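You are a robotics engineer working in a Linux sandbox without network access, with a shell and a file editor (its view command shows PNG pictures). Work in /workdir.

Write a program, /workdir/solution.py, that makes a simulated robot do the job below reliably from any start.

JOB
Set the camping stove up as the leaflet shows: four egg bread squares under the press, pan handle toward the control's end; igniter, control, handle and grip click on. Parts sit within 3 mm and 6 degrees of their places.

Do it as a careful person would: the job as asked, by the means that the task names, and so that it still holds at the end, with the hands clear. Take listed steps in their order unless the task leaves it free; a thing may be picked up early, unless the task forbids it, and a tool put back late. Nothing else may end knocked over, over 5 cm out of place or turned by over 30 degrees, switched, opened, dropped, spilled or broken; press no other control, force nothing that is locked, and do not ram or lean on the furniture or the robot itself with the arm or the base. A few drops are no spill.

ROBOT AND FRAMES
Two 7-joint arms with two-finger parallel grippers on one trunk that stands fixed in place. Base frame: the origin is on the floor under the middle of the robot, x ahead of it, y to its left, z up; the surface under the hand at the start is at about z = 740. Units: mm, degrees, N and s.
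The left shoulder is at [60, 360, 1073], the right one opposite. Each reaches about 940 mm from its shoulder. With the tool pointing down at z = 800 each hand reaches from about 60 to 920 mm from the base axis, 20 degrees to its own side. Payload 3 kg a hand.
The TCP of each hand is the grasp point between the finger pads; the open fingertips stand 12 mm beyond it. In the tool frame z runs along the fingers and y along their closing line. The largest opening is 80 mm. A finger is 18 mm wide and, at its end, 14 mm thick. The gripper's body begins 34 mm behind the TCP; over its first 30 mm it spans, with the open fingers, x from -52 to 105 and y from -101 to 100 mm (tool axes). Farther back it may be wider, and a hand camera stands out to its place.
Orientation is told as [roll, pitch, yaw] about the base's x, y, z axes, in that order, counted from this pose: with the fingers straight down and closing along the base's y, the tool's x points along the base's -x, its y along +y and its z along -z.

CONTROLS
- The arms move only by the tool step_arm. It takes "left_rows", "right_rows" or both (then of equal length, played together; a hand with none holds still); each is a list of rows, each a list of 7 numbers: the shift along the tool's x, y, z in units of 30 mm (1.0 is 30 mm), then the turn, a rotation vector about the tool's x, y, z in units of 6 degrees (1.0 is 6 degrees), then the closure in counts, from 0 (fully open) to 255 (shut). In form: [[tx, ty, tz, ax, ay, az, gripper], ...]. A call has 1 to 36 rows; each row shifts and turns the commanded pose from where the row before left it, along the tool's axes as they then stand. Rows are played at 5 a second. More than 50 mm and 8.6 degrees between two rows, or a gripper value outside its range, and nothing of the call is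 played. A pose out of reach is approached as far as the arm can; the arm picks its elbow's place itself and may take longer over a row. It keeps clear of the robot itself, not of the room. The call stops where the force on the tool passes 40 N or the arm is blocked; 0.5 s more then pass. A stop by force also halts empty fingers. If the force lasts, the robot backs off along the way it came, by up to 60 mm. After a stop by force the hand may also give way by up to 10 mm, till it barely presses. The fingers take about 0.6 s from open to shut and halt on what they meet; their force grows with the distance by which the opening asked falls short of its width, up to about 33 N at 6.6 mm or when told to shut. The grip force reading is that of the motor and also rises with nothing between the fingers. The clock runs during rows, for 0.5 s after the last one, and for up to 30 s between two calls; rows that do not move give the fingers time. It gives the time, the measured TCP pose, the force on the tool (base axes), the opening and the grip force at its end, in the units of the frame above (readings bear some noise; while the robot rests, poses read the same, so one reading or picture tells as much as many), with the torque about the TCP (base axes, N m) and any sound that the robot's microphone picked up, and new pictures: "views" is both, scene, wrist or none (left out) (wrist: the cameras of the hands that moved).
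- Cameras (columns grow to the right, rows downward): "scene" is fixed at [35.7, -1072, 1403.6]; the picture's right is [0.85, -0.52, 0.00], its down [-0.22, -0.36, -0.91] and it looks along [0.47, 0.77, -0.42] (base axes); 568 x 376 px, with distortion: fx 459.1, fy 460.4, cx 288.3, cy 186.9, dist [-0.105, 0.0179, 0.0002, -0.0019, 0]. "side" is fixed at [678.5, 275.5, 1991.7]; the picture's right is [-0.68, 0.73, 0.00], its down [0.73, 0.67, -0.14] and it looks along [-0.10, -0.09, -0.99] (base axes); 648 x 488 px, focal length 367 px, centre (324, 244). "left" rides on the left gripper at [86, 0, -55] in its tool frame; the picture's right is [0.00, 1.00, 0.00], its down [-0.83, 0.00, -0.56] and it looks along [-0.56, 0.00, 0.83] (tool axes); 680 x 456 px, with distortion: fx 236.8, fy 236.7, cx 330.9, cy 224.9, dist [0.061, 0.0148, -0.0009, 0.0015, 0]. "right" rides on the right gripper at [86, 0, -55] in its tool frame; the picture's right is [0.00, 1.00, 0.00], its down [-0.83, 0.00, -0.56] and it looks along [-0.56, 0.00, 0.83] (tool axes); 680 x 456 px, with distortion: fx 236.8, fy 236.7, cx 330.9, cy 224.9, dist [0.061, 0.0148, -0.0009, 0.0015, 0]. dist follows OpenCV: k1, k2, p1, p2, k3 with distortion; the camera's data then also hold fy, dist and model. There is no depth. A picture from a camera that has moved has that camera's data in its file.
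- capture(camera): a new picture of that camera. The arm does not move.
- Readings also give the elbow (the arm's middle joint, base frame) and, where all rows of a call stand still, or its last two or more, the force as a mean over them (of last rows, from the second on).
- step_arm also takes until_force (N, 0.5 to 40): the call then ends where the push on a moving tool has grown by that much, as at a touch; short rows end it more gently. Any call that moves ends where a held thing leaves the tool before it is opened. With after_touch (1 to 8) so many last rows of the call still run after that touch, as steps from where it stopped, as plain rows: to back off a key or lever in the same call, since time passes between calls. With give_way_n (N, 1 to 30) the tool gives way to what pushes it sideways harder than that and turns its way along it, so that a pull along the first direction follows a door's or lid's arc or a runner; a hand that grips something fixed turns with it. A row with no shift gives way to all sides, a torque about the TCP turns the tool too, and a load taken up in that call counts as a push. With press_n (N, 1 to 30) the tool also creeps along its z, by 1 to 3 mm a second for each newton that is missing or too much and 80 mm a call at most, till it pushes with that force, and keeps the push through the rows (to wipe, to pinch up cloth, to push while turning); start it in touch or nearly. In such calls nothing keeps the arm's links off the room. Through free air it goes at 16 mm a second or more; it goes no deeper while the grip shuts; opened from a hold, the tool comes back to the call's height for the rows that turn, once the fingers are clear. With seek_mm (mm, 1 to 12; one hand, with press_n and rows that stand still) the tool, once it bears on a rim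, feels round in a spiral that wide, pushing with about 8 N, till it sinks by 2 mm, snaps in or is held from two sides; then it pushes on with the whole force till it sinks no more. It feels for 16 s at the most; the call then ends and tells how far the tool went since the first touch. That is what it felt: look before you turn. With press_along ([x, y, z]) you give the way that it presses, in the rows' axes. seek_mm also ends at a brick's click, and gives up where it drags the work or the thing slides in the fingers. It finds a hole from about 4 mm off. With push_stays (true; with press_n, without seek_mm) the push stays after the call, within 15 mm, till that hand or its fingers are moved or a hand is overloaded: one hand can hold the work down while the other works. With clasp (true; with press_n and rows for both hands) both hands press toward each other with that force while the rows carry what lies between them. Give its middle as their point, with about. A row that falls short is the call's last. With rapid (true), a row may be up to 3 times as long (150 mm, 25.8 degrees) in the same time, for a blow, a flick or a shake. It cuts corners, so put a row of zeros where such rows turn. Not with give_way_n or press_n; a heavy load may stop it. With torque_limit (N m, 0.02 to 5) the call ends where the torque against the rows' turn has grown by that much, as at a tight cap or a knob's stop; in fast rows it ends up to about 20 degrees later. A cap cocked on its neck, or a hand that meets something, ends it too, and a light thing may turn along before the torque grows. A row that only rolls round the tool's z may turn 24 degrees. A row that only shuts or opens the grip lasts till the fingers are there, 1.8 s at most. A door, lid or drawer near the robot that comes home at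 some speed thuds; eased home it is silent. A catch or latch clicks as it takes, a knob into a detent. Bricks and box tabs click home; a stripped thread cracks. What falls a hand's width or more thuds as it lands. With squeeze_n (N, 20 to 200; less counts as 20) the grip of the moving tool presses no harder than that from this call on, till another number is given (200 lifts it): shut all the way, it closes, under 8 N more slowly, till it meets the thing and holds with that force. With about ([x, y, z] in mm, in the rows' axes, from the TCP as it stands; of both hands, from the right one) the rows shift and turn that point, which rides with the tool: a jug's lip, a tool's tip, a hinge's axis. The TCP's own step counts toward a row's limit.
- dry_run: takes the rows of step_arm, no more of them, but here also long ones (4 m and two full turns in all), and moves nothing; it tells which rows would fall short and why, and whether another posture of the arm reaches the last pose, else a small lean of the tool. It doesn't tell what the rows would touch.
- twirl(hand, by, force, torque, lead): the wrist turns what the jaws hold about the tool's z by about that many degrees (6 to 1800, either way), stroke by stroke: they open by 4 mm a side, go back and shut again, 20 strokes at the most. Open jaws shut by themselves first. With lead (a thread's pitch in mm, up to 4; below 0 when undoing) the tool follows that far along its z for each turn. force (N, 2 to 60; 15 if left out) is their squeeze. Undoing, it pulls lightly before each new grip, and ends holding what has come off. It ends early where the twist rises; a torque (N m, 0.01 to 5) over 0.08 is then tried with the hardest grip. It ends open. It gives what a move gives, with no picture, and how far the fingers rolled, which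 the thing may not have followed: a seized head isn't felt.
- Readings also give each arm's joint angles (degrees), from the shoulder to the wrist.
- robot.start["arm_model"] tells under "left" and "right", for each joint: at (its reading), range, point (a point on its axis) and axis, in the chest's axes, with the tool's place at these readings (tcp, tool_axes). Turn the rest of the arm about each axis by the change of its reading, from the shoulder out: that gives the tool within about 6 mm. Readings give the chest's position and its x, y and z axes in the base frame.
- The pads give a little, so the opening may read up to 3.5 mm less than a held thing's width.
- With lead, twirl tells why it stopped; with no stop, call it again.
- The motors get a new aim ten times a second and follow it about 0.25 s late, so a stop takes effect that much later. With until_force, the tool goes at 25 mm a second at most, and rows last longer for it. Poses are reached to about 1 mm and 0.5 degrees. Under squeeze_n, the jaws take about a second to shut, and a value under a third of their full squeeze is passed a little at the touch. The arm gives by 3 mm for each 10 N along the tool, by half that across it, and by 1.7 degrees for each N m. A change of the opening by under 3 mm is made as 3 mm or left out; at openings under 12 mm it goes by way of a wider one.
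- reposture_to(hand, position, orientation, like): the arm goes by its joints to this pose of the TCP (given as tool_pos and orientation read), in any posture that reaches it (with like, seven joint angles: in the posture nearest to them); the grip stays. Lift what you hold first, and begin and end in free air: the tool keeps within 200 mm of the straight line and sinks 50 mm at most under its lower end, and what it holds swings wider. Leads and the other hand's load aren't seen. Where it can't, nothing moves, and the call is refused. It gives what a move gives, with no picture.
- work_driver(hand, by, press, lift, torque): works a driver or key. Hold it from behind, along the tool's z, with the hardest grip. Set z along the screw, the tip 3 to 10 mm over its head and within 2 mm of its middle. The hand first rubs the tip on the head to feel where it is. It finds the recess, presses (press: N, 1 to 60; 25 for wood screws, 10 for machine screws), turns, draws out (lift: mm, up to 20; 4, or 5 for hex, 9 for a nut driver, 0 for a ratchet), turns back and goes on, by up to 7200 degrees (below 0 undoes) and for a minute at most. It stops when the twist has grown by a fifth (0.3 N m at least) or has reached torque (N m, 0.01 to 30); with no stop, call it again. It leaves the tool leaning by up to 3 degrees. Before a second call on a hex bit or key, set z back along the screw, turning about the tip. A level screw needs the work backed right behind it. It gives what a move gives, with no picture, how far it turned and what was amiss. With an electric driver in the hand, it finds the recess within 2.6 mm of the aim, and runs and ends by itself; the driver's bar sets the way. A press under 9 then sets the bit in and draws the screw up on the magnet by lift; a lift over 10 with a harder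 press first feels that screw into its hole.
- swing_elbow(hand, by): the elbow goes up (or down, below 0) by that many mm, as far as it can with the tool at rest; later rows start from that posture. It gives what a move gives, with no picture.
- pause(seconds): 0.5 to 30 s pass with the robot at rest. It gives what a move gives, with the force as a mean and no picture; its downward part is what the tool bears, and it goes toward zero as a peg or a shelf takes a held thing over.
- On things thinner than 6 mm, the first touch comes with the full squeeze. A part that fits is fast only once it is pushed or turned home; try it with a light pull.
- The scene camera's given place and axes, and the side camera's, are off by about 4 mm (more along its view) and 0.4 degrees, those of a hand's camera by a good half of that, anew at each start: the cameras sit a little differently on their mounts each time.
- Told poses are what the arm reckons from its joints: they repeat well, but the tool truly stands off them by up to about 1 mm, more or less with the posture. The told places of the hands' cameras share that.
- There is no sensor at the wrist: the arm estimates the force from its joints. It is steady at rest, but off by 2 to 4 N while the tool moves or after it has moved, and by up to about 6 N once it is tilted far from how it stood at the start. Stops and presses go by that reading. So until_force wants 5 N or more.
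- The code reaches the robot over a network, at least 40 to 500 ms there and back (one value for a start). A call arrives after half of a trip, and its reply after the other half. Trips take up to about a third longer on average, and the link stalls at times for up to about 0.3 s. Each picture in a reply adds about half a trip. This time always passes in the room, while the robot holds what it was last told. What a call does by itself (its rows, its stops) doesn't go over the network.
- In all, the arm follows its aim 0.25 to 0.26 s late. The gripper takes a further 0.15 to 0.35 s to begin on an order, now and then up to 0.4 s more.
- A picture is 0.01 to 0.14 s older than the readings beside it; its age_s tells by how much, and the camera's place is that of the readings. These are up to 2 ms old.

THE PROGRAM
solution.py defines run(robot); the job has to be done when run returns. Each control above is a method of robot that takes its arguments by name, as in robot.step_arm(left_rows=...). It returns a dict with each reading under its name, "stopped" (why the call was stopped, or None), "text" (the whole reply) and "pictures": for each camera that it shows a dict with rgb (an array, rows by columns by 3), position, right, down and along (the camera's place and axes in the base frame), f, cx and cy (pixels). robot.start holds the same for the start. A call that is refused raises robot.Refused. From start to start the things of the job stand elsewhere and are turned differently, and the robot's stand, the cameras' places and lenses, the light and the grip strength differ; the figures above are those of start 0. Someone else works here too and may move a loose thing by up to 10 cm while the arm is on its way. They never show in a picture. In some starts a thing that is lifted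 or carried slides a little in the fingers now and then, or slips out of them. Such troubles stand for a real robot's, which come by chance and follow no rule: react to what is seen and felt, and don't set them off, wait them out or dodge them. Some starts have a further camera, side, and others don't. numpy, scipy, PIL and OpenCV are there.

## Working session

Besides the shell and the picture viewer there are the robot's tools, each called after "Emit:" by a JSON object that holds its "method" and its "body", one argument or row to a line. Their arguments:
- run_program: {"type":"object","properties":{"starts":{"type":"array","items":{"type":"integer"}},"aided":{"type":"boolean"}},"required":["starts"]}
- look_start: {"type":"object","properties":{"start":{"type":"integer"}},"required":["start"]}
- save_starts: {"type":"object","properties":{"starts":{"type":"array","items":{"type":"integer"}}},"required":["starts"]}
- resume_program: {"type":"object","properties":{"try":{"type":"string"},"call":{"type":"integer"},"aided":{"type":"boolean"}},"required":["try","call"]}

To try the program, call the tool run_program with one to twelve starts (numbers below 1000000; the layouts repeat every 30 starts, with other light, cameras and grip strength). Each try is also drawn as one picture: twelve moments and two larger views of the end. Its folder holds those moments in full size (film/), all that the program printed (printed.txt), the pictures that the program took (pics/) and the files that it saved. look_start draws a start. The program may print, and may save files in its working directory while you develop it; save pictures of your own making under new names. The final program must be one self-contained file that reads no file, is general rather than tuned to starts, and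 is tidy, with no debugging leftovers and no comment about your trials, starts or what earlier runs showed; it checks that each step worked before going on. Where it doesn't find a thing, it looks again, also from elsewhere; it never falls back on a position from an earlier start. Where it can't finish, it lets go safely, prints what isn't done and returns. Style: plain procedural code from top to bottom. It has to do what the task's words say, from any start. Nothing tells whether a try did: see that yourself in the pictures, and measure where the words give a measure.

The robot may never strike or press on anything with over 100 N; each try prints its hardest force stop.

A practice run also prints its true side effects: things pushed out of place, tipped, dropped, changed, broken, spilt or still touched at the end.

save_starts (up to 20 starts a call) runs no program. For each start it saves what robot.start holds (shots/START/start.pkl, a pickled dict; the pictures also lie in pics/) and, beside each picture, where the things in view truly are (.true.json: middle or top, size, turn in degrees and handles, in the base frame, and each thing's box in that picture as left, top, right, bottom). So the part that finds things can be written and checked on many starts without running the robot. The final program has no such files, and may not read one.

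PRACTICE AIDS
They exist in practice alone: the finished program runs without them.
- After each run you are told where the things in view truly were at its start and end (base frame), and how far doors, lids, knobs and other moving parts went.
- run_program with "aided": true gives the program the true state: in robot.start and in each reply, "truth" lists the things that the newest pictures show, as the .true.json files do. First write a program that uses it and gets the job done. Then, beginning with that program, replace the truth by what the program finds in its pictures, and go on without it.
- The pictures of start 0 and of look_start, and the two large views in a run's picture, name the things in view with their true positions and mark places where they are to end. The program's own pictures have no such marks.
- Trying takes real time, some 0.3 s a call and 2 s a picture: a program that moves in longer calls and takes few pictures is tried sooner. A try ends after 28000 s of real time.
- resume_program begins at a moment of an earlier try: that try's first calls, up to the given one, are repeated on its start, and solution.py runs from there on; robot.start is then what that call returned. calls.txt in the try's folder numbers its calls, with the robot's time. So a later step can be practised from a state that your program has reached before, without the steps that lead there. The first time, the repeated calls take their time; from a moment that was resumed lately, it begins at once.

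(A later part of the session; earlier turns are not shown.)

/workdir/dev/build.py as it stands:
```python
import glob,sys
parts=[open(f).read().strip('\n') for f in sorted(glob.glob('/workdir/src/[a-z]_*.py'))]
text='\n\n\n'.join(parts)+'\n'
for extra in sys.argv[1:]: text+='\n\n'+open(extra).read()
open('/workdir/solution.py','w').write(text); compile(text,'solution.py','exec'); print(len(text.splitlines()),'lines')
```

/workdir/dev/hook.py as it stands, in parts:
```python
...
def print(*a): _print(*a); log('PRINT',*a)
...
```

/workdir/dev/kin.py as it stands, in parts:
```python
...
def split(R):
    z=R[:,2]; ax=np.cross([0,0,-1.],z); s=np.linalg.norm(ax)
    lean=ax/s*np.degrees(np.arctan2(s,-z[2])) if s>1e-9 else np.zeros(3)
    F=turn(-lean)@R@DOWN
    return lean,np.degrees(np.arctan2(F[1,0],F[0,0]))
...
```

```bash
cd /workdir && cut -d'[' -f1,2 runs/049_start24/printed.txt | sort -s -k1,1r
```

```text
48.3 52.9/0.1 48.3/0.5 48.3/1.3 48.3/1.4 48.3/1.1 HELD [773.0, -92.0, 800.0] 0 -104.0 
48.3 53.2/0.0 48.6/1.8 48.6/0.9 48.6/2.0 48.6/1.0 HELD [773.0, -92.0, 799.0] 0 -105.0 
48.3 52.9/0.0 48.3/1.4 48.3/1.6 48.6/2.4 48.3/1.5 HELD [773.0, -92.0, 798.0] 0 -105.0 
48.3 52.9/0.1 48.3/1.6 48.3/1.4 48.6/2.8 48.6/2.0 HELD [773.0, -92.0, 799.0] 0 -105.0 
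48.3 52.9/0.0 48.6/2.8 48.6/1.9 48.6/2.1 48.6/2.0 HELD [772.0, -92.0, 799.0] 0 -105.0 
48.3 52.7/0.1 46.7/2.3 46.7/2.3 46.7/1.3 46.4/1.5 HELD [772.0, -93.0, 798.0] 0 -105.0 
48.3 52.7/0.1 48.6/0.0 48.6/0.1 48.6/0.0 48.6/0.1 LOST [772.0, -92.0, 749.0] 0 -105.0 
48.3 52.9/0.1 48.3/1.9 48.3/2.1 48.3/2.2 48.3/1.8 HELD [772.0, -92.0, 799.0] 0 -105.0 
48.3 52.7/0.1 48.6/0.1 48.6/0.0 48.6/0.1 48.6/0.0 LOST [772.0, -92.0, 749.0] 0 -105.0 
48.3 52.9/0.1 48.6/1.6 48.6/1.7 48.6/2.2 48.6/1.9 HELD [772.0, -92.0, 799.0] 0 -105.0 
48.3 52.9/0.1 48.3/2.3 48.3/2.2 48.3/2.5 48.3/2.1 HELD [771.0, -92.0, 799.0] 0 -105.0 
48.3 53.2/0.0 48.6/1.4 48.6/1.9 48.6/1.1 48.6/1.8 HELD [772.0, -92.0, 799.0] 0 -105.0 
47.8 52.4/0.1 47.5/0.4 47.5/1.6 47.5/0.7 47.5/1.1 HELD [774.0, -92.0, 799.0] 0 -105.0 
47.8 52.4/0.1 48.1/1.7 47.8/1.1 48.1/2.2 48.1/2.3 HELD [773.0, -92.0, 799.0] 0 -105.0 
47.8 52.4/0.0 47.8/1.8 47.8/0.9 48.1/2.5 48.1/2.3 HELD [773.0, -92.0, 799.0] 0 -105.0 
47.8 52.4/0.1 48.1/1.4 47.8/2.4 48.1/2.0 48.1/2.2 HELD [772.0, -92.0, 799.0] 0 -105.0 
47.8 52.4/0.0 48.1/2.5 48.1/2.1 48.1/1.6 48.1/2.2 HELD [772.0, -92.0, 799.0] 0 -105.0 
47.8 51.6/0.0 47.8/0.0 47.5/0.2 48.1/1.8 48.1/1.6 HELD [773.0, -93.0, 800.0] 0 -105.0 
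47.8 51.6/0.1 47.8/0.1 41.6/14.4 48.1/0.2 48.1/0.0 LOST [772.0, -92.0, 749.0] 0 -105.0 
47.8 52.4/0.0 48.1/2.2 48.1/1.7 48.1/1.7 48.1/2.3 HELD [772.0, -92.0, 799.0] 0 -105.0 
47.8 51.6/0.0 45.9/2.8 48.9/0.1 48.9/0.1 48.9/0.2 LOST [772.0, -92.0, 749.0] 0 -105.0 
47.8 52.4/0.1 48.1/2.4 48.1/1.7 48.1/2.8 48.1/2.4 HELD [772.0, -92.0, 799.0] 0 -105.0 
47.8 52.4/0.0 47.8/1.8 47.8/2.3 47.8/1.3 47.8/1.6 HELD [771.0, -92.0, 794.0] 0 -105.0 
47.8 52.4/0.2 48.1/2.4 48.1/2.5 48.1/2.3 48.1/1.8 HELD [772.0, -92.0, 799.0] 0 -105.0 
47.3 51.6/0.1 45.9/1.0 45.9/1.8 46.2/1.5 45.9/1.6 HELD [773.0, -92.0, 799.0] 0 -105.0 
47.3 51.0/0.1 47.5/1.2 47.5/2.0 47.8/2.2 47.5/1.6! HELD [774.0, -92.0, 798.0] 0 -105.0 
47.3 51.8/0.2 46.2/1.6 46.4/2.3 46.4/2.8 46.4/2.3 HELD [773.0, -92.0, 799.0] 0 -105.0 
47.3 51.0/0.1 47.5/2.1 47.5/1.5 47.5/2.0 47.5/2.3 HELD [772.0, -92.0, 799.0] 0 -105.0 
47.3 51.0/0.0 47.5/2.4 47.5/2.0 47.5/2.2 47.8/2.2 HELD [772.0, -92.0, 798.0] 0 -105.0 
47.3 51.0/0.0 47.5/2.5 47.5/2.1 47.5/1.9 47.5/1.3 HELD [772.0, -93.0, 798.0] 0 -105.0 
47.3 51.0/0.1 47.5/2.1 47.5/2.0 47.5/2.5 47.5/2.3 HELD [772.0, -92.0, 799.0] 0 -105.0 
47.3 51.0/0.1 47.5/1.8 47.5/1.8 47.5/1.9 47.5/1.8 HELD [771.0, -92.0, 799.0] 0 -105.0 
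47.3 51.8/0.0 47.5/2.1 47.5/2.0 47.5/1.9 47.5/1.7 HELD [772.0, -92.0, 799.0] 0 -105.0 
47.3 51.0/0.0 47.5/1.6 47.8/2.6 47.8/2.9 47.8/2.2 HELD [772.0, -92.0, 798.0] 0 -105.0 
47.3 51.8/0.1 47.5/2.4 47.5/2.4 47.5/2.6 47.5/1.8 HELD [771.0, -92.0, 799.0] 0 -105.0 
47.3 51.0/0.2 47.8/2.2 47.8/2.7 47.8/2.9 47.8/2.2 HELD [772.0, -92.0, 799.0] 0 -105.0 
46.8 51.0/0.0 45.9/1.4 46.2/2.7 45.9/1.6 45.9/1.2 HELD [773.0, -92.0, 798.0] 0 -105.0 
46.8 51.6/0.1 47.0/1.0 47.0/2.4 47.0/1.7 47.0/1.5! HELD [773.0, -92.0, 798.0] 0 -105.0 
46.8 51.3/0.0 46.7/1.0 47.0/2.0 47.0/2.4 46.7/1.7 HELD [773.0, -92.0, 799.0] 0 -105.0 
46.8 51.3/0.1 47.0/1.5 47.0/2.4 47.0/2.2 47.0/1.9 HELD [772.0, -92.0, 798.0] 0 -105.0 
46.8 51.6/0.0 45.6/1.3! 45.6/1.8 45.6/2.7 45.6/2.2 HELD [772.0, -92.0, 799.0] 0 -105.0 
46.8 51.6/0.1 45.9/2.7! 45.9/1.7 45.9/2.5 45.9/2.2 HELD [773.0, -93.0, 798.0] 0 -105.0 
46.8 51.6/0.1 47.0/1.9 47.0/2.1 47.0/2.8 47.0/1.6 HELD [772.0, -92.0, 798.0] 0 -105.0 
46.8 51.6/0.0 45.6/2.3 45.6/2.0 45.6/1.6 45.9/2.4 HELD [772.0, -92.0, 798.0] 0 -105.0 
46.8 51.3/0.0 47.0/3.1 47.0/2.2 47.0/2.3 47.0/2.5 HELD [772.0, -92.0, 798.0] 0 -105.0 
46.8 50.8/0.0 45.6/2.3 45.6/2.5 45.6/2.8 45.9/2.6 HELD [772.0, -92.0, 799.0] 0 -105.0 
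46.8 51.6/0.1 47.0/1.8 47.0/2.2 47.0/2.4 47.0/2.0 HELD [772.0, -92.0, 799.0] 0 -105.0 
46.8 50.8/0.1 45.4/2.0 45.4/2.3 45.4/2.0 45.4/2.4 HELD [772.0, -92.0, 799.0] 0 -105.0 
```

```bash
cd /workdir && cat > tmp/probe3.py <<'E'
import numpy as np
def run(robot):
    h='right'; st=dict(c=47)
    def go(gap=None,n=1,**k):
        if gap is not None: st['c']=int(round(255*(1-gap/80)))
        return robot.step_arm(right_rows=[[0,0,0,0,0,0,st['c']]]*n,**k)
    f=lambda r:f"{r[h+'_finger_gap']}/{r[h+'_grasp_force']}"+('!' if r['stopped'] else '')
    out=open('cycles.txt','w',buffering=1)
    for k in range(240):
        w=(47.3,46.7)[k%2]; pre=(3.2,4.3,5.4,6.2,7.0,17)[k//2%6]
        a=go(w+pre) ; b=go(w); c=go(n=1); d=go(n=3)
        print(w,pre,f(a),f(b),f(c),f(d),file=out)
        go(64)
E
cp tmp/probe3.py solution.py
```

```text
(no output)
```

Emit:
{"method": "resume_program", "body": {
  "try": "047_start24",
  "call": 585,
  "aided": false
}}

```text
start 24: the program ran to its end; ended at 2535 s after 1200 calls; force stops 0; side effects: none; picture: runs/050_start24/film.png
truly, at the start (base frame, mm): camping stove middle [536.0, 57.0, 778.0], turned 84.0 degrees; drip bowl middle [638.0, 543.0, 747.0], turned -2.0 degrees; burner base middle [578.0, -182.0, 751.0], turned -61.0 degrees; flame ring middle [701.0, -184.0, 745.0], turned 82.0 degrees; flame cover middle [416.0, -228.0, 747.0], turned 121.0 degrees; pot stand middle [872.0, 506.0, 763.0], turned 105.0 degrees; griddle pan middle [580.0, 326.0, 756.0], turned 21.0 degrees; egg bread square middle [747.0, 184.0, 749.0], turned -99.0 degrees; egg bread square middle [716.0, 17.0, 749.0], turned -72.0 degrees; egg bread square middle [794.0, 17.0, 749.0], turned -87.0 degrees; egg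 bread square middle [774.0, -91.0, 749.0], turned -104.0 degrees; bread press middle [827.0, 301.0, 757.0], turned -95.0 degrees; igniter middle [511.0, -174.0, 747.0], turned -149.0 degrees; gas control middle [706.0, 92.0, 750.0], turned 82.0 degrees; griddle handle middle [639.0, -107.0, 748.0], turned 2.0 degrees; press grip middle [728.0, -282.0, 753.0], turned -11.0 degrees
truly, at the end (base frame, mm): camping stove middle [536.0, 57.0, 778.0], turned 84.0 degrees; drip bowl middle [541.0, 26.0, 805.0], turned -23.0 degrees; burner base middle [539.0, 26.0, 813.0], turned 24.0 degrees; flame ring middle [540.0, 27.0, 825.0], turned 107.0 degrees; pot stand middle [541.0, 25.0, 824.0], turned 174.0 degrees; griddle pan middle [543.0, 42.0, 864.0], turned 84.0 degrees; egg bread square middle [752.0, 188.0, 749.0], turned -91.0 degrees; egg bread square middle [716.0, 17.0, 749.0], turned -72.0 degrees; egg bread square middle [794.0, 17.0, 749.0], turned -87.0 degrees; egg bread square middle [779.0, -90.0, 749.0], turned -105.0 degrees; bread press middle [827.0, 301.0, 757.0], turned -95.0 degrees; igniter middle [580.0, 22.0, 814.0], turned 87.0 degrees; gas control middle [606.0, 138.0, 809.0], turned 84.0 degrees; griddle handle middle [557.0, 177.0, 878.0], turned 84.0 degrees; press grip middle [728.0, -282.0, 753.0], turned -11.0 degrees; camping stove leaflet middle [951.0, -3.0, 873.0], turned -90.0 degrees
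```

```bash
cd /workdir; cat > tmp/cy.py <<'E'
import sys,collections,numpy as np
for f in sys.argv[1:]:
    G=collections.defaultdict(list)
    for l in open(f):
        p=l.replace('!','').split(); G[p[0],p[1]].append([tuple(map(float,x.split('/'))) for x in p[2:] if '/' in x])
    for k,v in sorted(G.items()):
        v=np.array(v); print(k,'pre',f'{v[:,0,0].min()}-{v[:,0,0].max()}','maxF',v[:,1:,1].max(),'end',' '.join(f'{g:.1f}'+('*' if F<0.6 else '')+('K' if K>5 else '') for (g,F),K in sorted(zip(map(tuple,v[:,-1]),v[:,1:,1].max(1)))))
E
python3 tmp/cy.py runs/050_start24/cycles.txt; awk '{split($4,a,"/");split($5,b,"/");split($6,c,"/"); if (a[2]+0>4||b[2]+0>4||c[2]+0>4|| (a[1]-c[1])^2>1) print NR,$0}' runs/050_start24/cycles.txt
```

```text
('46.7', '17') pre 63.5-64.5 maxF 2.5 end 45.1 45.1 45.6 45.6 45.6 45.9 46.2 46.4* 46.7 46.7 46.7 46.7 46.7 46.7 47.0 47.0 47.0 47.0 47.2 47.8*
('46.7', '3.2') pre 49.4-50.5 maxF 6.1 end 44.8* 45.1 45.1 45.4 45.9 45.9 46.2 46.2 46.7 46.7 46.7 46.7 46.7 46.7 46.7 46.7 46.7 46.7 47.0K 47.0
('46.7', '4.3') pre 50.5-51.6 maxF 6.3 end 45.1 45.1 45.1 45.9 45.9 45.9 45.9 45.9 46.7* 46.7 46.7 46.7 46.7 46.7K 46.7 46.7 47.0 47.0 47.0 47.0
('46.7', '5.4') pre 51.6-52.4 maxF 2.9 end 45.1 45.1 45.4 45.6 45.9 45.9 46.2 46.2 46.4 46.4 46.7* 46.7 46.7 46.7 46.7 46.7 46.7 47.0* 47.0 47.8*
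('46.7', '6.2') pre 52.4-53.5 maxF 23.4 end 43.5K 45.4 45.4 45.4 45.6 46.4* 46.4 46.7* 46.7 46.7 46.7 46.7 46.7 46.7 47.0 47.0 47.0 47.0 47.0 47.0
('46.7', '7.0') pre 53.2-54.0 maxF 2.9 end 44.8 45.1 45.4 45.4 45.6 45.6 45.9* 46.2 46.4 46.7 46.7 46.7 46.7 46.7 46.7 47.0 47.0 47.0 47.0 47.8*
('47.3', '17') pre 63.7-64.5 maxF 2.6 end 45.9 45.9 46.2 47.0 47.2* 47.5 47.5 47.5 47.5 47.5 47.5 47.8* 47.8* 47.8* 47.8* 47.8 47.8 47.8 47.8 48.3*
('47.3', '3.2') pre 50.0-51.0 maxF 7.9 end 45.9 46.2 46.2 46.2 46.4 46.4 47.2 47.2 47.2 47.2 47.5 47.5 47.5 47.5K 47.5 47.5 47.8 48.3* 48.3* 48.3*
('47.3', '4.3') pre 51.0-51.8 maxF 2.7 end 46.2 46.2 47.0* 47.2 47.2 47.2 47.5 47.5 47.5 47.5 47.5 47.5 47.8* 47.8* 47.8* 47.8 47.8 47.8 47.8 48.3*
('47.3', '5.4') pre 52.7-53.2 maxF 3.1 end 45.6 45.9 45.9 46.2 47.0 47.2* 47.2 47.2 47.2 47.2 47.5 47.5 47.8* 47.8* 47.8 47.8 47.8 48.1* 48.3* 48.3*
('47.3', '6.2') pre 53.2-54.3 maxF 2.7 end 46.2 46.2 46.2 46.2 46.4 46.4 47.2 47.2 47.2 47.2 47.5* 47.5 47.5 47.5 47.8* 47.8* 47.8 47.8 48.3* 48.3*
('47.3', '7.0') pre 53.7-54.8 maxF 9.5 end 40.0K 45.9 45.9 45.9 46.2 47.0* 47.2 47.2 47.2 47.5* 47.5 47.5 47.5 47.5 47.8 47.8 48.3* 48.3* 48.3* 48.3*
93 47.3 7.0 54.3/0.0 47.5/0.1 47.8/0.1 40.0/9.5
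97 47.3 3.2 50.8/0.2 45.4/1.0 48.3/0.1 48.3/0.1
105 47.3 7.0 53.7/0.2 45.4/1.2 48.3/0.2 48.3/0.0
109 47.3 3.2 50.8/0.1 45.4/1.5 48.3/0.1 48.3/0.0
121 47.3 3.2 50.8/0.2 45.4/0.5 48.3/0.1 48.3/0.0
143 47.3 17 63.7/0.0 45.4/1.6 48.3/0.1 48.3/0.1
145 47.3 3.2 50.5/0.1 40.0/7.9 47.5/0.0 47.5/1.0
153 47.3 7.0 53.7/0.2 45.4/0.7 48.3/0.0 48.3/0.0
161 47.3 5.4 52.9/0.0 45.1/1.3 48.1/0.1 48.1/0.1
194 46.7 3.2 49.7/0.0 38.6/6.1 47.0/1.5 47.0/0.9
200 46.7 6.2 52.9/0.0 47.0/0.1 47.5/0.2 43.5/23.4
232 46.7 4.3 50.8/0.0 38.6/6.3 46.7/0.3 46.7/1.4
```

```bash
cd /workdir && python3 dev/build.py; ls runs/047_start24/pics | grep png | tr '\n' ' ' | cut -c1-3000 | tail -c 1800; echo; awk 'NR>=585' runs/047_start24/calls.txt | awk '{d=$2-p; p=$2; printf "%s:%s%.1f ", $1, ($4=="step_arm"?"":substr($4,1,3)"_"), d}' | fold -w 220; cat tmp/pre.py
```

```text
2022 lines
t.png 1307_right.png 130_right.png 1310_right.png 1315_right.png 1318_right.png 1323_right.png 1325_right.png 1330_right.png 1335_right.png 1340_right.png 1344_right.png 1349_right.png 1355_right.png 135_right.png 1360_right.png 1363_right.png 1373_right.png 141_right.png 155_left.png 160_left.png 165_left.png 170_left.png 180_right.png 185_right.png 188_right.png 195_right.png 199_right.png 205_right.png 208_right.png 213_right.png 218_right.png 223_right.png 226_right.png 232_right.png 244_left.png 249_left.png 254_left.png 259_left.png 263_left.png 269_left.png 272_left.png 281_left.png 294_left.png 303_left.png 308_left.png 311_left.png 317_left.png 319_left.png 321_left.png 323_left.png 330_right.png 333_right.png 335_right.png 346_left.png 351_left.png 373_right.png 379_right.png 383_right.png 388_right.png 391_right.png 400_left.png 402_left.png 405_left.png 408_left.png 415_right.png 417_right.png 420_right.png 429_left.png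 434_left.png 437_left.png 447_left.png 449_left.png 451_left.png 453_left.png 459_right.png 461_right.png 463_right.png 468_right.png 471_right.png 476_right.png 497_left.png 502_left.png 505_left.png 508_left.png 513_left.png 536_right.png 542_right.png 552_left.png 557_left.png 560_left.png 570_left.png 584_left.png 592_left.png 602_left.png 605_left.png 610_left.png 617_left.png 619_left.png 621_left.png 623_left.png 630_right.png 632_right.png 634_right.png 639_right.png 650_right.png 661_left.png 663_left.png 665_left.png 667_left.png 674_right.png 676_right.png 678_right.png 682_right.png 689_right.png 698_right.png 701_right.png 706_right.png 713_right.png 719_right.png 722_right.png 729_right.png 740_left.png 742_left.png 744_left.png 746_left.png 753_right.png 755_right.png 757_right.png 761_right.png 764_right.png 767_right.png 770

585:1095.4 586:1.3 587:1.3 588:1.3 589:1.9 590:1.0 591:1.1 592:1.1 593:1.6 594:cap_0.2 595:1.4 596:1.7 597:2.9 598:2.9 599:2.8 600:swi_1.0 601:0.9 602:2.3 603:2.0 604:cap_0.2 605:2.6 606:cap_0.1 607:3.0 608:cap_0.2 609:2
.6 610:cap_0.2 611:3.0 612:2.6 613:swi_1.0 614:1.3 615:2.3 616:2.0 617:cap_0.2 618:2.6 619:cap_0.2 620:2.6 621:cap_0.1 622:6.6 623:3.2 624:2.8 625:cap_0.2 626:1.8 627:3.1 628:3.2 629:swi_1.1 630:2.9 631:swi_1.2 632:cap_0
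.1 633:1.6 634:2.5 635:1.3 636:1.5 637:0.8 638:1.1 639:1.7 640:cap_0.1 641:3.3 642:2.9 643:cap_0.1 644:1.7 645:2.4 646:1.1 647:1.7 648:cap_0.1 649:1.5 650:1.3 651:1.5 652:2.4 653:2.1 654:2.1 655:cap_0.1 656:2.0 657:2.9 6
58:swi_1.0 659:2.7 660:swi_1.2 661:cap_0.1 662:1.6 663:1.3 664:cap_0.2 665:1.6 666:2.2 667:1.3 668:1.1 669:1.1 670:1.6 671:cap_0.2 672:1.2 673:1.7 674:3.0 675:2.9 676:2.9 677:swi_1.3 678:0.8 679:2.3 680:2.3 681:cap_0.1 6
82:2.6 683:cap_0.2 684:3.0 685:cap_0.2 686:2.6 687:cap_0.1 688:3.0 689:2.7 690:swi_1.0 691:1.2 692:2.3 693:2.1 694:cap_0.2 695:2.8 696:cap_0.1 697:2.6 698:cap_0.2 699:6.9 700:3.1 701:2.8 702:cap_0.2 703:1.6 704:1.3 705:c
ap_0.2 706:1.6 707:1.3 708:cap_0.2 709:1.6 710:1.3 711:cap_0.2 712:1.6 713:2.5 714:1.1 715:1.3 716:1.1 717:1.7 718:cap_0.1 719:1.3 720:1.6 721:3.1 722:2.9 723:2.9 724:0.8 725:2.3 726:swi_1.0 727:rep_1.2 728:2.9 729:cap_0
.1 730:3.0 731:cap_0.2 732:3.0 733:cap_0.1 734:3.4 735:cap_0.1 736:2.8 737:2.7 738:1.3 739:2.3 740:2.0 741:cap_0.2 742:2.6 743:cap_0.2 744:2.6 745:cap_0.1 746:6.6 747:3.1 748:2.9 749:swi_1.0 750:rep_1.2 751:3.0 752:cap_0
.2 753:1.6 754:2.3 755:1.2 756:1.3 757:1.1 758:1.7 759:cap_0.1 760:1.5 761:1.6 762:2.9 763:2.6 764:2.7 765:2.5 766:0.8 767:2.3 768:2.1 769:cap_0.2 770:2.8 771:cap_0.1 772:3.0 773:cap_0.2 774:2.6 775:cap_0.2 776:2.8 777:2
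.6 778:swi_1.0 779:1.1 780:2.4 781:2.0 782:cap_0.2 783:2.8 784:cap_0.2 785:2.6 786:cap_0.1 787:6.5 788:2.9 789:2.9 790:swi_1.3 791:3.1 792:cap_0.1 793:1.6 794:2.5 795:1.1 796:1.0 797:1.1 798:1.7 799:cap_0.1 800:1.3 801:1
.6 802:2.9 803:2.7 804:2.6 805:2.7 806:0.9 807:2.3 808:2.0 809:cap_0.2 810:2.6 811:cap_0.2 812:3.0 813:cap_0.1 814:2.6 815:cap_0.2 816:2.8 817:2.6 818:swi_1.3 819:1.3 820:2.3 821:2.0 822:cap_0.2 823:2.8 824:cap_0.1 825:2
.8 826:cap_0.1 827:7.4 828:2.4 829:1.3 830:2.9 831:2.9 832:2.8 833:2.7 834:cap_0.2 835:1.6 836:2.3 837:1.0 838:1.3 839:1.0 840:1.7 841:cap_0.2 842:2.9 843:2.4 844:cap_0.2 845:1.7 846:2.4 847:1.1 848:1.7 849:cap_0.1 850:1
.5 851:1.3 852:1.5 853:2.3 854:2.0 855:2.1 856:cap_0.1 857:3.4 858:2.7 859:2.9 860:2.5 861:1.2 862:3.2 863:3.0 864:2.9 865:cap_0.2 866:1.6 867:2.3 868:1.2 869:1.1 870:1.1 871:1.6 872:cap_0.2 873:1.4 874:1.7 875:2.9 876:2
.9 877:2.8 878:0.9 879:2.3 880:2.8 881:cap_0.2 882:2.8 883:cap_0.2 884:3.0 885:cap_0.1 886:3.4 887:cap_0.2 888:2.8 889:2.7 890:1.2 891:2.3 892:2.1 893:cap_0.2 894:2.6 895:cap_0.1 896:2.6 897:cap_0.2 898:6.6 899:3.3 900:2
.9 901:cap_0.1 902:1.6 903:2.5 904:1.1 905:1.4 906:1.0 907:1.7 908:cap_0.1 909:1.3 910:1.6 911:2.9 912:2.9 913:2.9 914:0.9 915:3.0 916:2.1 917:cap_0.2 918:2.5 919:cap_0.2 920:3.0 921:cap_0.2 922:3.3 923:cap_0.2 924:2.8 9
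25:2.7 926:1.4 927:2.3 928:2.1 929:cap_0.1 930:2.6 931:cap_0.2 932:2.6 933:cap_0.2 934:6.2 935:3.1 936:3.0 937:swi_1.0 938:rep_1.2 939:2.9 940:cap_0.1 941:1.5 942:1.3 943:cap_0.1 944:1.6 945:2.5 946:1.1 947:1.0 948:1.1 9
49:1.7 950:cap_0.1 951:1.4 952:1.7 953:3.5 954:2.6 955:2.5 956:2.7 957:0.8 958:2.5 959:2.2 960:cap_0.2 961:2.6 962:cap_0.1 963:3.0 964:cap_0.2 965:2.6 966:cap_0.1 967:2.8 968:2.7 969:swi_1.0 970:1.3 971:3.0 972:2.1 973:c
ap_0.1 974:2.8 975:cap_0.2 976:2.6 977:cap_0.2 978:6.6 979:3.1 980:2.9 981:swi_1.3 982:2.9 983:cap_0.2 984:1.6 985:2.2 986:1.3 987:1.1 988:1.0 989:1.7 990:cap_0.2 991:1.2 992:1.6 993:3.5 994:2.7 995:2.7 996:2.5 997:0.8 9
98:2.3 999:2.1 1000:cap_0.1 1001:2.7 1002:cap_0.1 1003:3.0 1004:cap_0.2 1005:2.6 1006:cap_0.1 1007:2.8 1008:2.7 1009:swi_1.0 1010:1.2 1011:3.1 1012:2.1 1013:cap_0.1 1014:2.6 1015:cap_0.2 1016:3.4 1017:cap_0.1 1018:6.0 10
19:3.3 1020:2.8 1021:cap_0.2 1022:1.5 1023:1.5 1024:cap_0.1 1025:1.7 1026:2.4 1027:1.1 1028:1.1 1029:1.0 1030:1.7 1031:cap_0.2 1032:3.0 1033:2.7 1034:swi_1.2 1035:cap_0.1 1036:1.7 1037:2.2 1038:1.1 1039:1.7 1040:cap_0.1 
1041:1.5 1042:1.3 1043:swi_0.9 1044:1.5 1045:2.3 1046:1.8 1047:2.1 1048:cap_0.2 1049:3.1 1050:rep_1.2 1051:2.7 1052:2.4 1053:2.5 1054:1.3 1055:2.8 1056:2.7 1057:2.5 1058:2.4 1059:cap_0.2 1060:1.6 1061:2.5 1062:1.2 1063:1
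.5 1064:0.9 1065:1.1 1066:1.6 1067:cap_0.2 1068:3.2 1069:2.9 1070:swi_1.0 1071:3.0 1072:swi_1.0 1073:cap_0.2 1074:1.6 1075:2.5 1076:1.0 1077:1.7 1078:cap_0.2 1079:1.5 1080:2.3 1081:swi_1.0 1082:2.3 1083:1.4 1084:2.3 1085
:1.9 1086:2.1 1087:cap_0.2 1088:1.0 1089:2.3 1090:2.3 1091:1.4 1092:2.3 1093:2.1 1094:2.1 1095:cap_0.1 1096:3.1 1097:rep_1.3 1098:2.7 1099:rep_1.3 1100:2.7 1101:rep_1.3 1102:1.3 1103:cap_0.2 1104:1.7 1105:2.5 1106:2.6 11
07:rep_1.4 1108:2.5 1109:cap_0.1 1110:1.6 1111:2.5 1112:1.2 1113:1.7 1114:cap_0.2 1115:3.0 1116:3.0 1117:cap_0.2 1118:1.7 1119:2.5 1120:1.1 1121:1.7 1122:2.7 1123:rep_1.2 1124:2.5 1125:cap_0.2 1126:3.1 1127:swi_1.0 1128:
rep_1.2 1129:2.4 1130:swi_1.0 1131:1.3 1132:2.7 1133:2.7 1134:2.6 1135:cap_0.2 1136:1.6 1137:2.3 1138:1.2 1139:1.7 1140:cap_0.2 1141:3.2 1142:1.4 1143:cap_0.2 1144:3.2 1145:2.9 1146:1.7 1147:2.3 1148:2.2 1149:cap_0.1 115
0:2.8 1151:cap_0.2 1152:3.0 1153:cap_0.1 1154:2.6 1155:cap_0.2 1156:2.8 1157:2.7 1158:swi_0.9 1159:1.5 1160:2.4 1161:2.1 1162:cap_0.2 1163:2.8 1164:cap_0.2 1165:2.6 1166:cap_0.1 1167:10.5 1168:2.3 1169:0.8 1170:2.9 1171:
cap_0.2 1172:2.6 1173:2.3 1174:cap_0.1 1175:2.7 1176:cap_0.1 1177:3.0 1178:2.7 1179:2.7 1180:0.8 1181:2.7 1182:2.7 1183:rep_1.2 1184:cap_0.2 1185:2.6 1186:2.3 1187:cap_0.1 1188:2.3 1189:1.8 1190:cap_0.2 1191:12.8 1192:2.
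5 1193:swi_0.9 1194:rep_1.3 1195:2.5 1196:0.9 1197:2.3 1198:2.2 1199:cap_0.1 1200:2.6 1201:cap_0.2 1202:3.0 1203:cap_0.2 1204:2.5 1205:cap_0.2 1206:2.8 1207:2.7 1208:swi_1.0 1209:0.8 1210:3.1 1211:2.8 1212:cap_0.2 1213:2
.8 1214:cap_0.1 1215:2.6 1216:cap_0.2 1217:10.0 1218:2.5 1219:0.9 1220:2.9 1221:cap_0.1 1222:3.4 1223:2.3 1224:cap_0.2 1225:3.3 1226:cap_0.2 1227:3.0 1228:2.7 1229:2.6 1230:0.9 1231:2.7 1232:2.7 1233:rep_1.3 1234:cap_0.1
 1235:2.7 1236:2.2 1237:cap_0.2 1238:2.2 1239:1.9 1240:cap_0.1 1241:11.9 1242:2.5 1243:2.5 1244:2.4 1245:cap_0.2 1246:2.0 1247:1.4 1248:cap_0.1 1249:1.6 1250:2.3 1251:1.8 1252:1.7 1253:cap_0.1 1254:3.1 1255:cap_0.1 1256:
1.7 1257:2.4 1258:1.3 1259:1.6 1260:cap_0.2 1261:2.4 1262:2.8 1263:2.9 1264:2.6 1265:cap_0.2 1266:1.6 1267:2.5 1268:1.7 1269:1.7 1270:cap_0.2 1271:2.8 1272:2.7 1273:2.7 1274:cap_0.1 1275:1.6 1276:2.4 1277:1.3 1278:1.6 12
79:cap_0.2 1280:1.5 1281:2.4 1282:2.5 1283:swi_1.2 1284:cap_0.2 1285:1.6 1286:2.5 1287:1.8 1288:1.7 1289:cap_0.1 1290:2.9 1291:2.5 1292:cap_0.1 1293:1.7 1294:2.4 1295:1.8 1296:1.9 1297:2.1 1298:1.7 1299:2.1 1300:1.9 1301
:1.3 1302:cap_0.1 1303:2.7 1304:2.5 1305:2.3 1306:swi_1.0 import glob,json,cv2,sys,numpy as np
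d=glob.glob(f'runs/{sys.argv[1][:3]}_start{sys.argv[1][4:]}')[0]
fs=[f for f in sorted(glob.glob(d+'/pics/*.png'),key=lambda f:int(f.split('/')[-1].split('_')[0])) if not f.split('/')[-1].startswith('000')]
caps=[l.split() for l in open(d+'/calls.txt') if 'capture' in l]
P=[np.array(json.load(open(f[:-4]+'.json'))['position']) for f in fs]
idx=[k-1 for k in range(1,len(fs)) if np.linalg.norm(P[k]-P[0])<4]
T=[]
for k in idx:
    print(k,caps[k][:2],fs[k][-14:],P[k],'prev',caps[k-1][:2],P[k-1])
    im=cv2.resize(cv2.imread(fs[k])[110:410,180:480],(250,250)); cv2.putText(im,caps[k][1],(3,16),0,.55,(255,255,255),2); T.append(im)
while len(T)%5: T.append(T[0]*0)
cv2.imwrite('tmp/a.png',np.vstack([np.hstack(T[i:i+5]) for i in range(0,len(T),5)]))
```

```bash
cd /workdir && cat > tmp/pc.py <<'E'
import glob,json,cv2,sys,numpy as np
d=f'runs/{sys.argv[1]}'
fs=[f for f in sorted(glob.glob(d+'/pics/*.png'),key=lambda f:int(f.split('/')[-1].split('_')[0])) if not f.split('/')[-1].startswith('000')]
caps=[int(l.split()[0]) for l in open(d+'/calls.txt') if 'capture' in l]
T=[]
for c in map(int,sys.argv[2:]):
    k=caps.index(c); im=cv2.resize(cv2.imread(fs[k])[140:380,180:480],(300,240)); cv2.putText(im,str(c),(3,16),0,.55,(255,255,255),2); T.append(im)
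while len(T)%5: T.append(T[0]*0)
cv2.imwrite('tmp/a.png',np.vstack([np.hstack(T[i:i+5]) for i in range(0,len(T),5)]))
E
python3 tmp/pc.py 047_start24 664 671 711 718 752 759 792 799 834 841 865 872 901 908 943 950 983 990 1024 1031 1059 1067 1095 1103 1117
```

```text
(no output)
```

View /workdir/tmp/a.png

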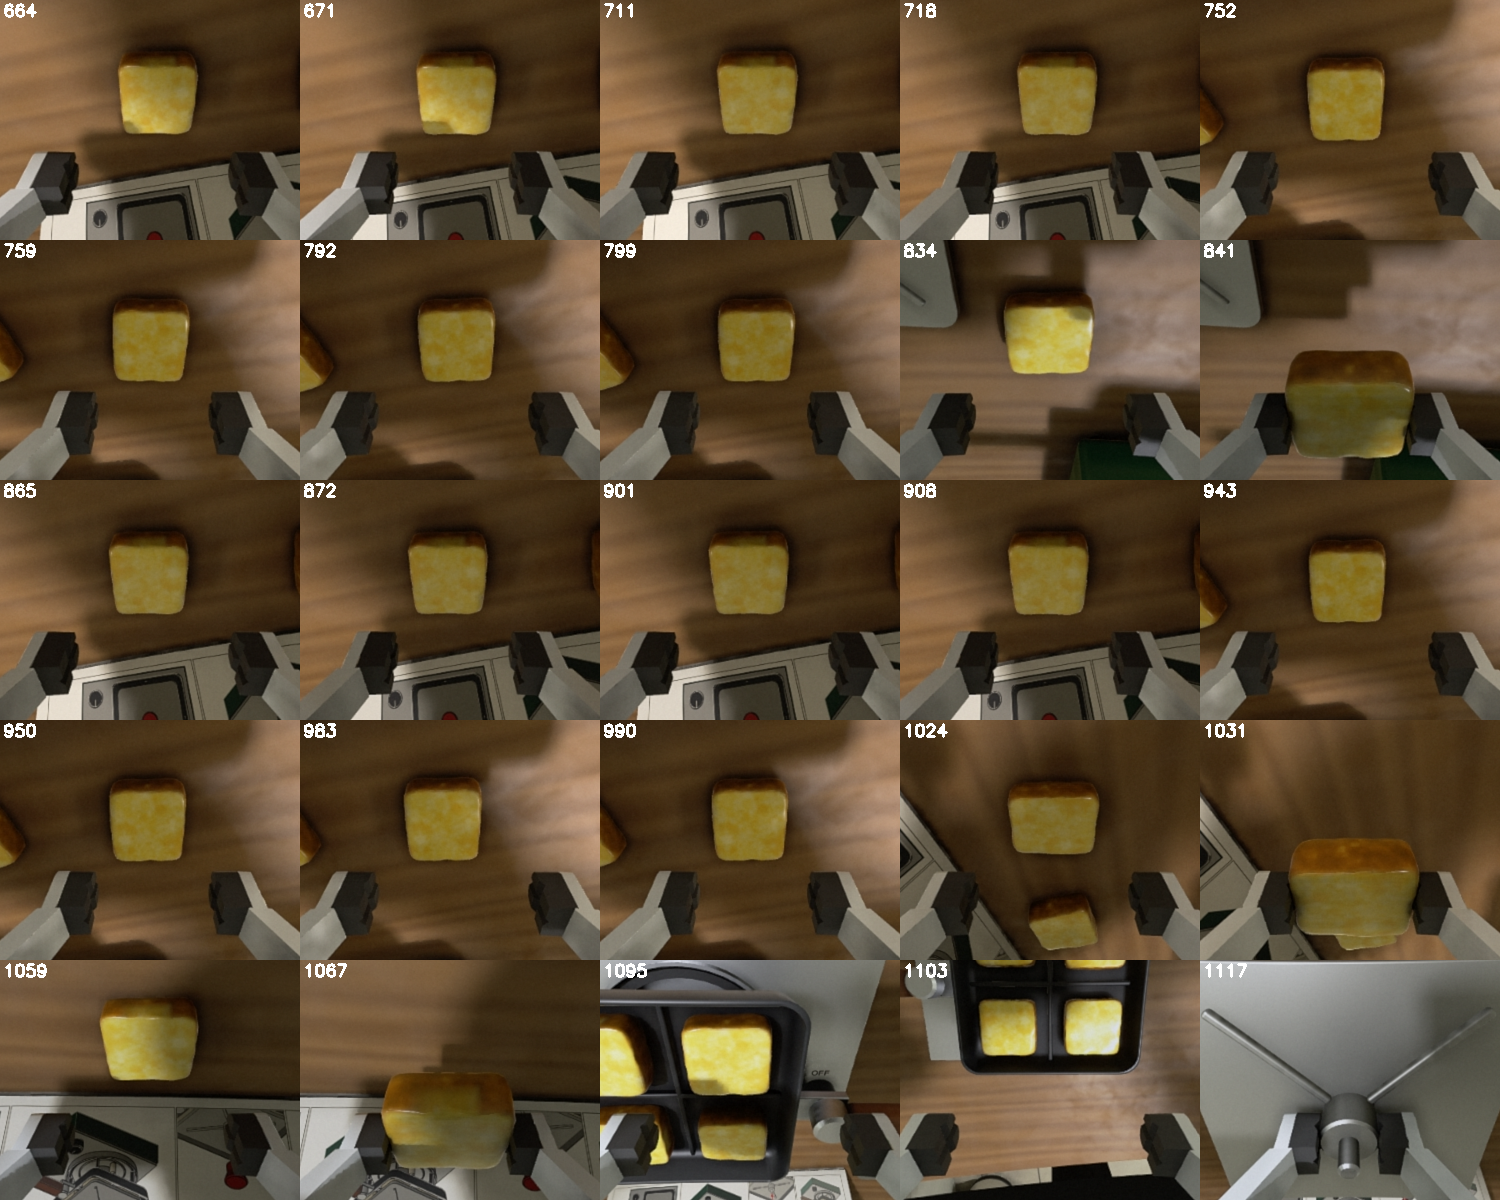

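```bash
cd /workdir && cat dev/off.py | head -60; sed -n 1,75p src/e_plan.py
```

```text
# offline helpers: exec the src modules, load survey data
import glob,pickle,sys,time,json,warnings
warnings.simplefilter('ignore')
for f in sorted(glob.glob('/workdir/src/[a-z]_*.py')): exec(compile(open(f).read(),f,'exec'))
np.set_printoptions(suppress=True,precision=2,linewidth=170)
W['fallen']={'igniter'}; W['failed']=[]
L=lambda f:pickle.load(open(f,'rb'))
NAMES={'camping stove':'stove','drip bowl':'bowl','burner base':'base','flame ring':'ring','flame cover':'cover','pot stand':'stand','griddle pan':'pan','egg bread square':'bread','bread press':'press','igniter':'igniter','gas control':'control','griddle handle':'handle','press grip':'grip'}
def true_pose(t):
    n=NAMES[t['name']]; off={'stove':(0,7,0),'pan':(16.5,0,0),'handle':(51.5,0,0)}.get(n,(0,0,0)); p=np.array(t['centre'],float)-spin(t['yaw'])@off; p[2]=t['foot_top_z'][0]
    return n,flat(*p,t['yaw'])
def truth_of(s):
    things={}
    for f in glob.glob(f'/workdir/shots/{s}/pics/*.true.json'):
        for t in json.load(open(f))['things']: things[(t['name'],tuple(t['centre']))]=t
    return [true_pose(t) for t in things.values() if t['name'] in NAMES]
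def tool_of(r,h): return pose(r[h+'_tool_pos'],Rotation.from_euler('xyz',r[h+'_orientation'],degrees=True).as_matrix()@DOWN)
def cal_start(s):
    d=L(f'/workdir/shots/{s}/start.pkl'); W['lens']={}
    for h in SIDE: calibrate(h,d['pictures'][h],tool_of(d,h),d[h+'_finger_gap'])
    return d
def old_view(f,h=None):
    p=L(f); h=p.get('hand',h); at=pose(p['position'],np.c_[p['right'],p['down'],p['along']])
    if 'tool' in p: T=pose(*p['tool'])
    else: T=at@inverse(pose(LENS,np.c_[[0,1,0],[-.82646,0,-.563],[-.563,0,.82646]]))
    v=make_view(p,h,T,p.get('gap',80)); v['name']=f.split('/')[-1][:-4]; return v
def overlay(name,T,view,size=300,others=()):
    P=visible_edges(name,T,view,others)[0]
    u=project(view,carry(T,hull(name))); u=np.clip(u,0,[680,456]); lo=u.min(0);hi=u.max(0); c=(lo+hi)/2; k=size/(max(hi-lo)*1.2+10)
    im=cv2.warpAffine((255*(view['rgb'][:,:,::-1]/255)**.7).astype(np.uint8),np.array([[k,0,size/2-k*c[0]],[0,k,size/2-k*c[1]]]),(size,size),flags=cv2.INTER_CUBIC)
    for q in project(view,P): cv2.circle(im,tuple(int(a) for a in (k*(q-c)+size/2)*16),14,(0,0,255) if kind(name)!='grip' else (0,255,0),-1,cv2.LINE_AA,4)
    return np.ascontiguousarray(im[::-1,::-1])
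def sheet(T,out='/workdir/tmp/a.png',cols=5):
    T=list(T)
    while len(T)%cols: T.append(T[0]*0)
    cv2.imwrite(out,np.vstack([np.hstack(T[i:i+cols]) for i in range(0,len(T),cols)]))
def loopfit(name,groups):
    """groups: [(T,views,span)], prints corrected (half size, z) of each edge loop"""
    keys=[(k,e) for k,s in enumerate(SHAPES[name]) for e in s['edges'] if e!='s']; nk=len(keys); x=np.zeros(2*nk+6*len(groups))
    def geo(k,e):
        s=SHAPES[name][k]; return {'t':(s['z1'],0),'b':(s['z0'],s['flare']),'i':(s['z1'],s['wall']),'u':(s['z0'],s['wall'])}[e]
    for reach in (3,2,1.5,1.5,1.5):
        pri=np.r_[np.full(2*nk,1/2**2),np.concatenate([1/np.maximum(np.array(g[2],float),1e-3)**2 for g in groups])]; H=np.diag(pri); b=-pri*x; cnt=np.zeros(nk)
        for gi,(T,views,span) in enumerate(groups):
            o=2*nk+6*gi
            for v in views:
                for n,(k,e) in enumerate(keys):
                    P,Tn=loop(SHAPES[name][k],*geo(k,e),1.5); N=np.cross(Tn,UP); eye=v['at'][:3,3]
                    ok=in_sight(v,carry(T,P))&~hidden(carry(T,P),eye,[(name,T)])
                    if ok.sum()<3: continue
                    P,Tn,N=P[ok],Tn[ok],N[ok]
                    def f(x): 
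                        D=nudges(x[None,o:o+6],pose(T[:3,3])); u,nn=trace(v,(carry(T,P+x[2*n]*N+x[2*n+1]*UP),Tn@T[:3,:3].T),D); return u[0],nn[0]
                    u,nn=f(x); m,fo=nearest_edges(v,u,nn,reach); J=np.zeros((len(x),len(u)))
                    for j in [2*n,2*n+1,*range(o,o+6)]: J[j]=((f(x+1e-3*np.eye(len(x))[j])[0]-u)*nn).sum(1)/1e-3
                    w=fo/(1+(m/(.4*reach))**2); H+=(J*w)@J.T; b+=(J*w)@m; cnt[n]+=w.sum()/len(groups)
        x+=np.linalg.solve(H,b)
    for n,(k,e) in enumerate(keys[:8]):
        z,ins=geo(k,e); print(f'   {name} solid {k} {e}: b={SHAPES[name][k]["b"]-ins+x[2*n]:.2f} z={z+x[2*n+1]:.2f} (d {x[2*n]:+.2f} {x[2*n+1]:+.2f}) n={cnt[n]:.0f}')
def run_view(run,n):
# ---------------------------------------------------------------- choosing grips

# The jaws' opening on each part. The soft bread is held by this opening, the rest by force.
WIDTH = dict(igniter=13, control=33, bowl=3, base=53, ring=55, cover=55, stand=5, pan=3, handle=22, bread=48.3,
             press=22, grip=33)
CLICKS = ('igniter', 'control', 'handle', 'grip')
PITCHES = (0, 5, 10, 15, 20, 30, 38, -10, -17, -28)
# The ways to hold a lying part: x and z of the point between the pads, yaw, opening and further pitches.
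LYING_HOLDS = dict(igniter=[(2.8, 0, 0, 13, (42,)), (2.8, 0, 180, 13, ()), (0, 0, 90, 26, ()), (0, 0, 270, 26, ())],
                   control=[(5, 19, 0, 33, (45,)), (5, 19, 180, 33, ()), (0, 19, 90, 20, ()), (0, 19, 270, 20, ())],
                   handle=[(x, 16, yaw, 16.5, ()) for x in (65, 95) for yaw in (0, 180)],
                   grip=[(4, 17, 0, 33, (47,)), (4, 17, 180, 33, ()), (-3, 17, 90, 27, ()), (-3, 17, 270, 27, ())])
# The height at which the pads take a part that is upside down.
UPTURNED_HOLDS = dict(control=12, base=13, ring=11, cover=11, handle=11, grip=17)
OPEN_BY, LOOSE_BY = 17, 6
STAND_OFF = 90.0
DETOUR = 12.0


def pinch(x, y, z, yaw, pitch, roll, gap, floor=0.0):
    """The tool's pose with the pads' middle at the point, or as much higher as the open fingers need."""
    R = attitude(yaw, pitch, roll)
    depth = np.abs(R[2]) @ [9, (gap + OPEN_BY) / 2 + 14.4, 9]
    return pose(vec(x, y, max(z, floor + depth + 2)) - 3 * R[:, 2], R)


def holds(name):
    """The ways to hold an upright part: the point between the pads, yaw, roll, opening and a price.

    Those with a price of 5 or more serve only to fetch it.
    """
    gap = WIDTH[name]
    if name == 'bowl':
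        return [(0, 78.5 * side, 13, 0, -9 * side, gap, 0) for side in (-1, 1)]
    if name == 'pan':
        return [(*(spin(yaw) @ vec(0, 78 * side, 17)), yaw, -9 * side, gap, 0)
                for yaw in (0, 90, 180, 270) for side in (-1, 1) if (spin(yaw) @ vec(0, side, 0))[0] < 0.5]
    if name == 'stand':
        return [(r, r, 42, yaw, 0, gap, r - 38.5 > 0) for r in (38, 45) for yaw in (45, 225)]
    if name == 'handle':
        return [(x, 0, 11, yaw, roll, gap, 5 * (x > 0) + abs(roll) / 2) for yaw in (0, 180)
                for x in (0, 35, 65, 95) for roll in ((0, -12, 12) if x else (0,))]
    if name == 'bread':
        return ([(x, 0, 15.5, 0, roll, gap, abs(x) / 5 + abs(roll)) for x in (0, -11, 11) for roll in (0, -8, 8)]
                + [(0, 0, 15.5, yaw, 0, 61, 10) for yaw in (39, 45, 51)])
    z = dict(grip=19, ring=11, cover=14).get(name, 12)
    return [(0, 0, z, yaw, roll, gap, abs(roll)) for yaw in range(0, dict(control=360, press=90).get(name, 1), 15)
            for roll in ((0, -9, 9) if name in ('base', 'control', 'grip') else (0,))]


def grips(name):
    """All grips of a part: the tool's pose in the part's frame as it takes it and as it then holds it."""
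    found = []
    for (x, y, z, yaw, roll, gap, price), pitch in itertools.product(holds(name), PITCHES):
        hold = pinch(x, y, z, yaw, pitch, roll, gap, 9 if name == 'press' else 0)
        fits = price < 5 and abs(pitch) <= (20 if name in CLICKS + ('bread',) else 38)
        price += (pitch / 14) ** 2 * (1.5 if pitch < 0 else 1)
        found.append(dict(take=hold, hold=hold, gap=gap, fits=fits, price=price))
    # The closing jaws swing a lying part into line; a steep slant serves to stand it up.
    for (x, z, yaw, gap, steep), swing in itertools.product(LYING_HOLDS.get(name, ()), (0, -20, 20)):
        for pitch in (0, 15, 30, -15) + (() if swing else steep):
            take, hold = (inverse(LYING[name]) @ pinch(x, 0, z, yaw + s, pitch, 0, gap, -0.7) for s in (swing, 0))
            found.append(dict(take=take, hold=hold, gap=gap, fits=False,
                              price=(pitch / 25) ** 2 + abs(swing) / 2 + yaw % 180 / 10))
    return [grip for grip in found if not inside(name, carry(grip['take'], BODY), 4).any()]


def upturned_grips(name):
    """The grips of a part that is upside down; the press's grip is then held by its stem."""
    found = []
    for (x, y, _, yaw, roll, gap, price), pitch in itertools.product(holds(name), PITCHES):
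        gap = 23 if name == 'grip' else gap
        hold = inverse(upturned(name)) @ pinch(x, y, UPTURNED_HOLDS[name], yaw, pitch, roll, gap)
        found.append(dict(take=hold, hold=hold, gap=gap, fits=False, price=price + (pitch / 10) ** 2))
    return found
```

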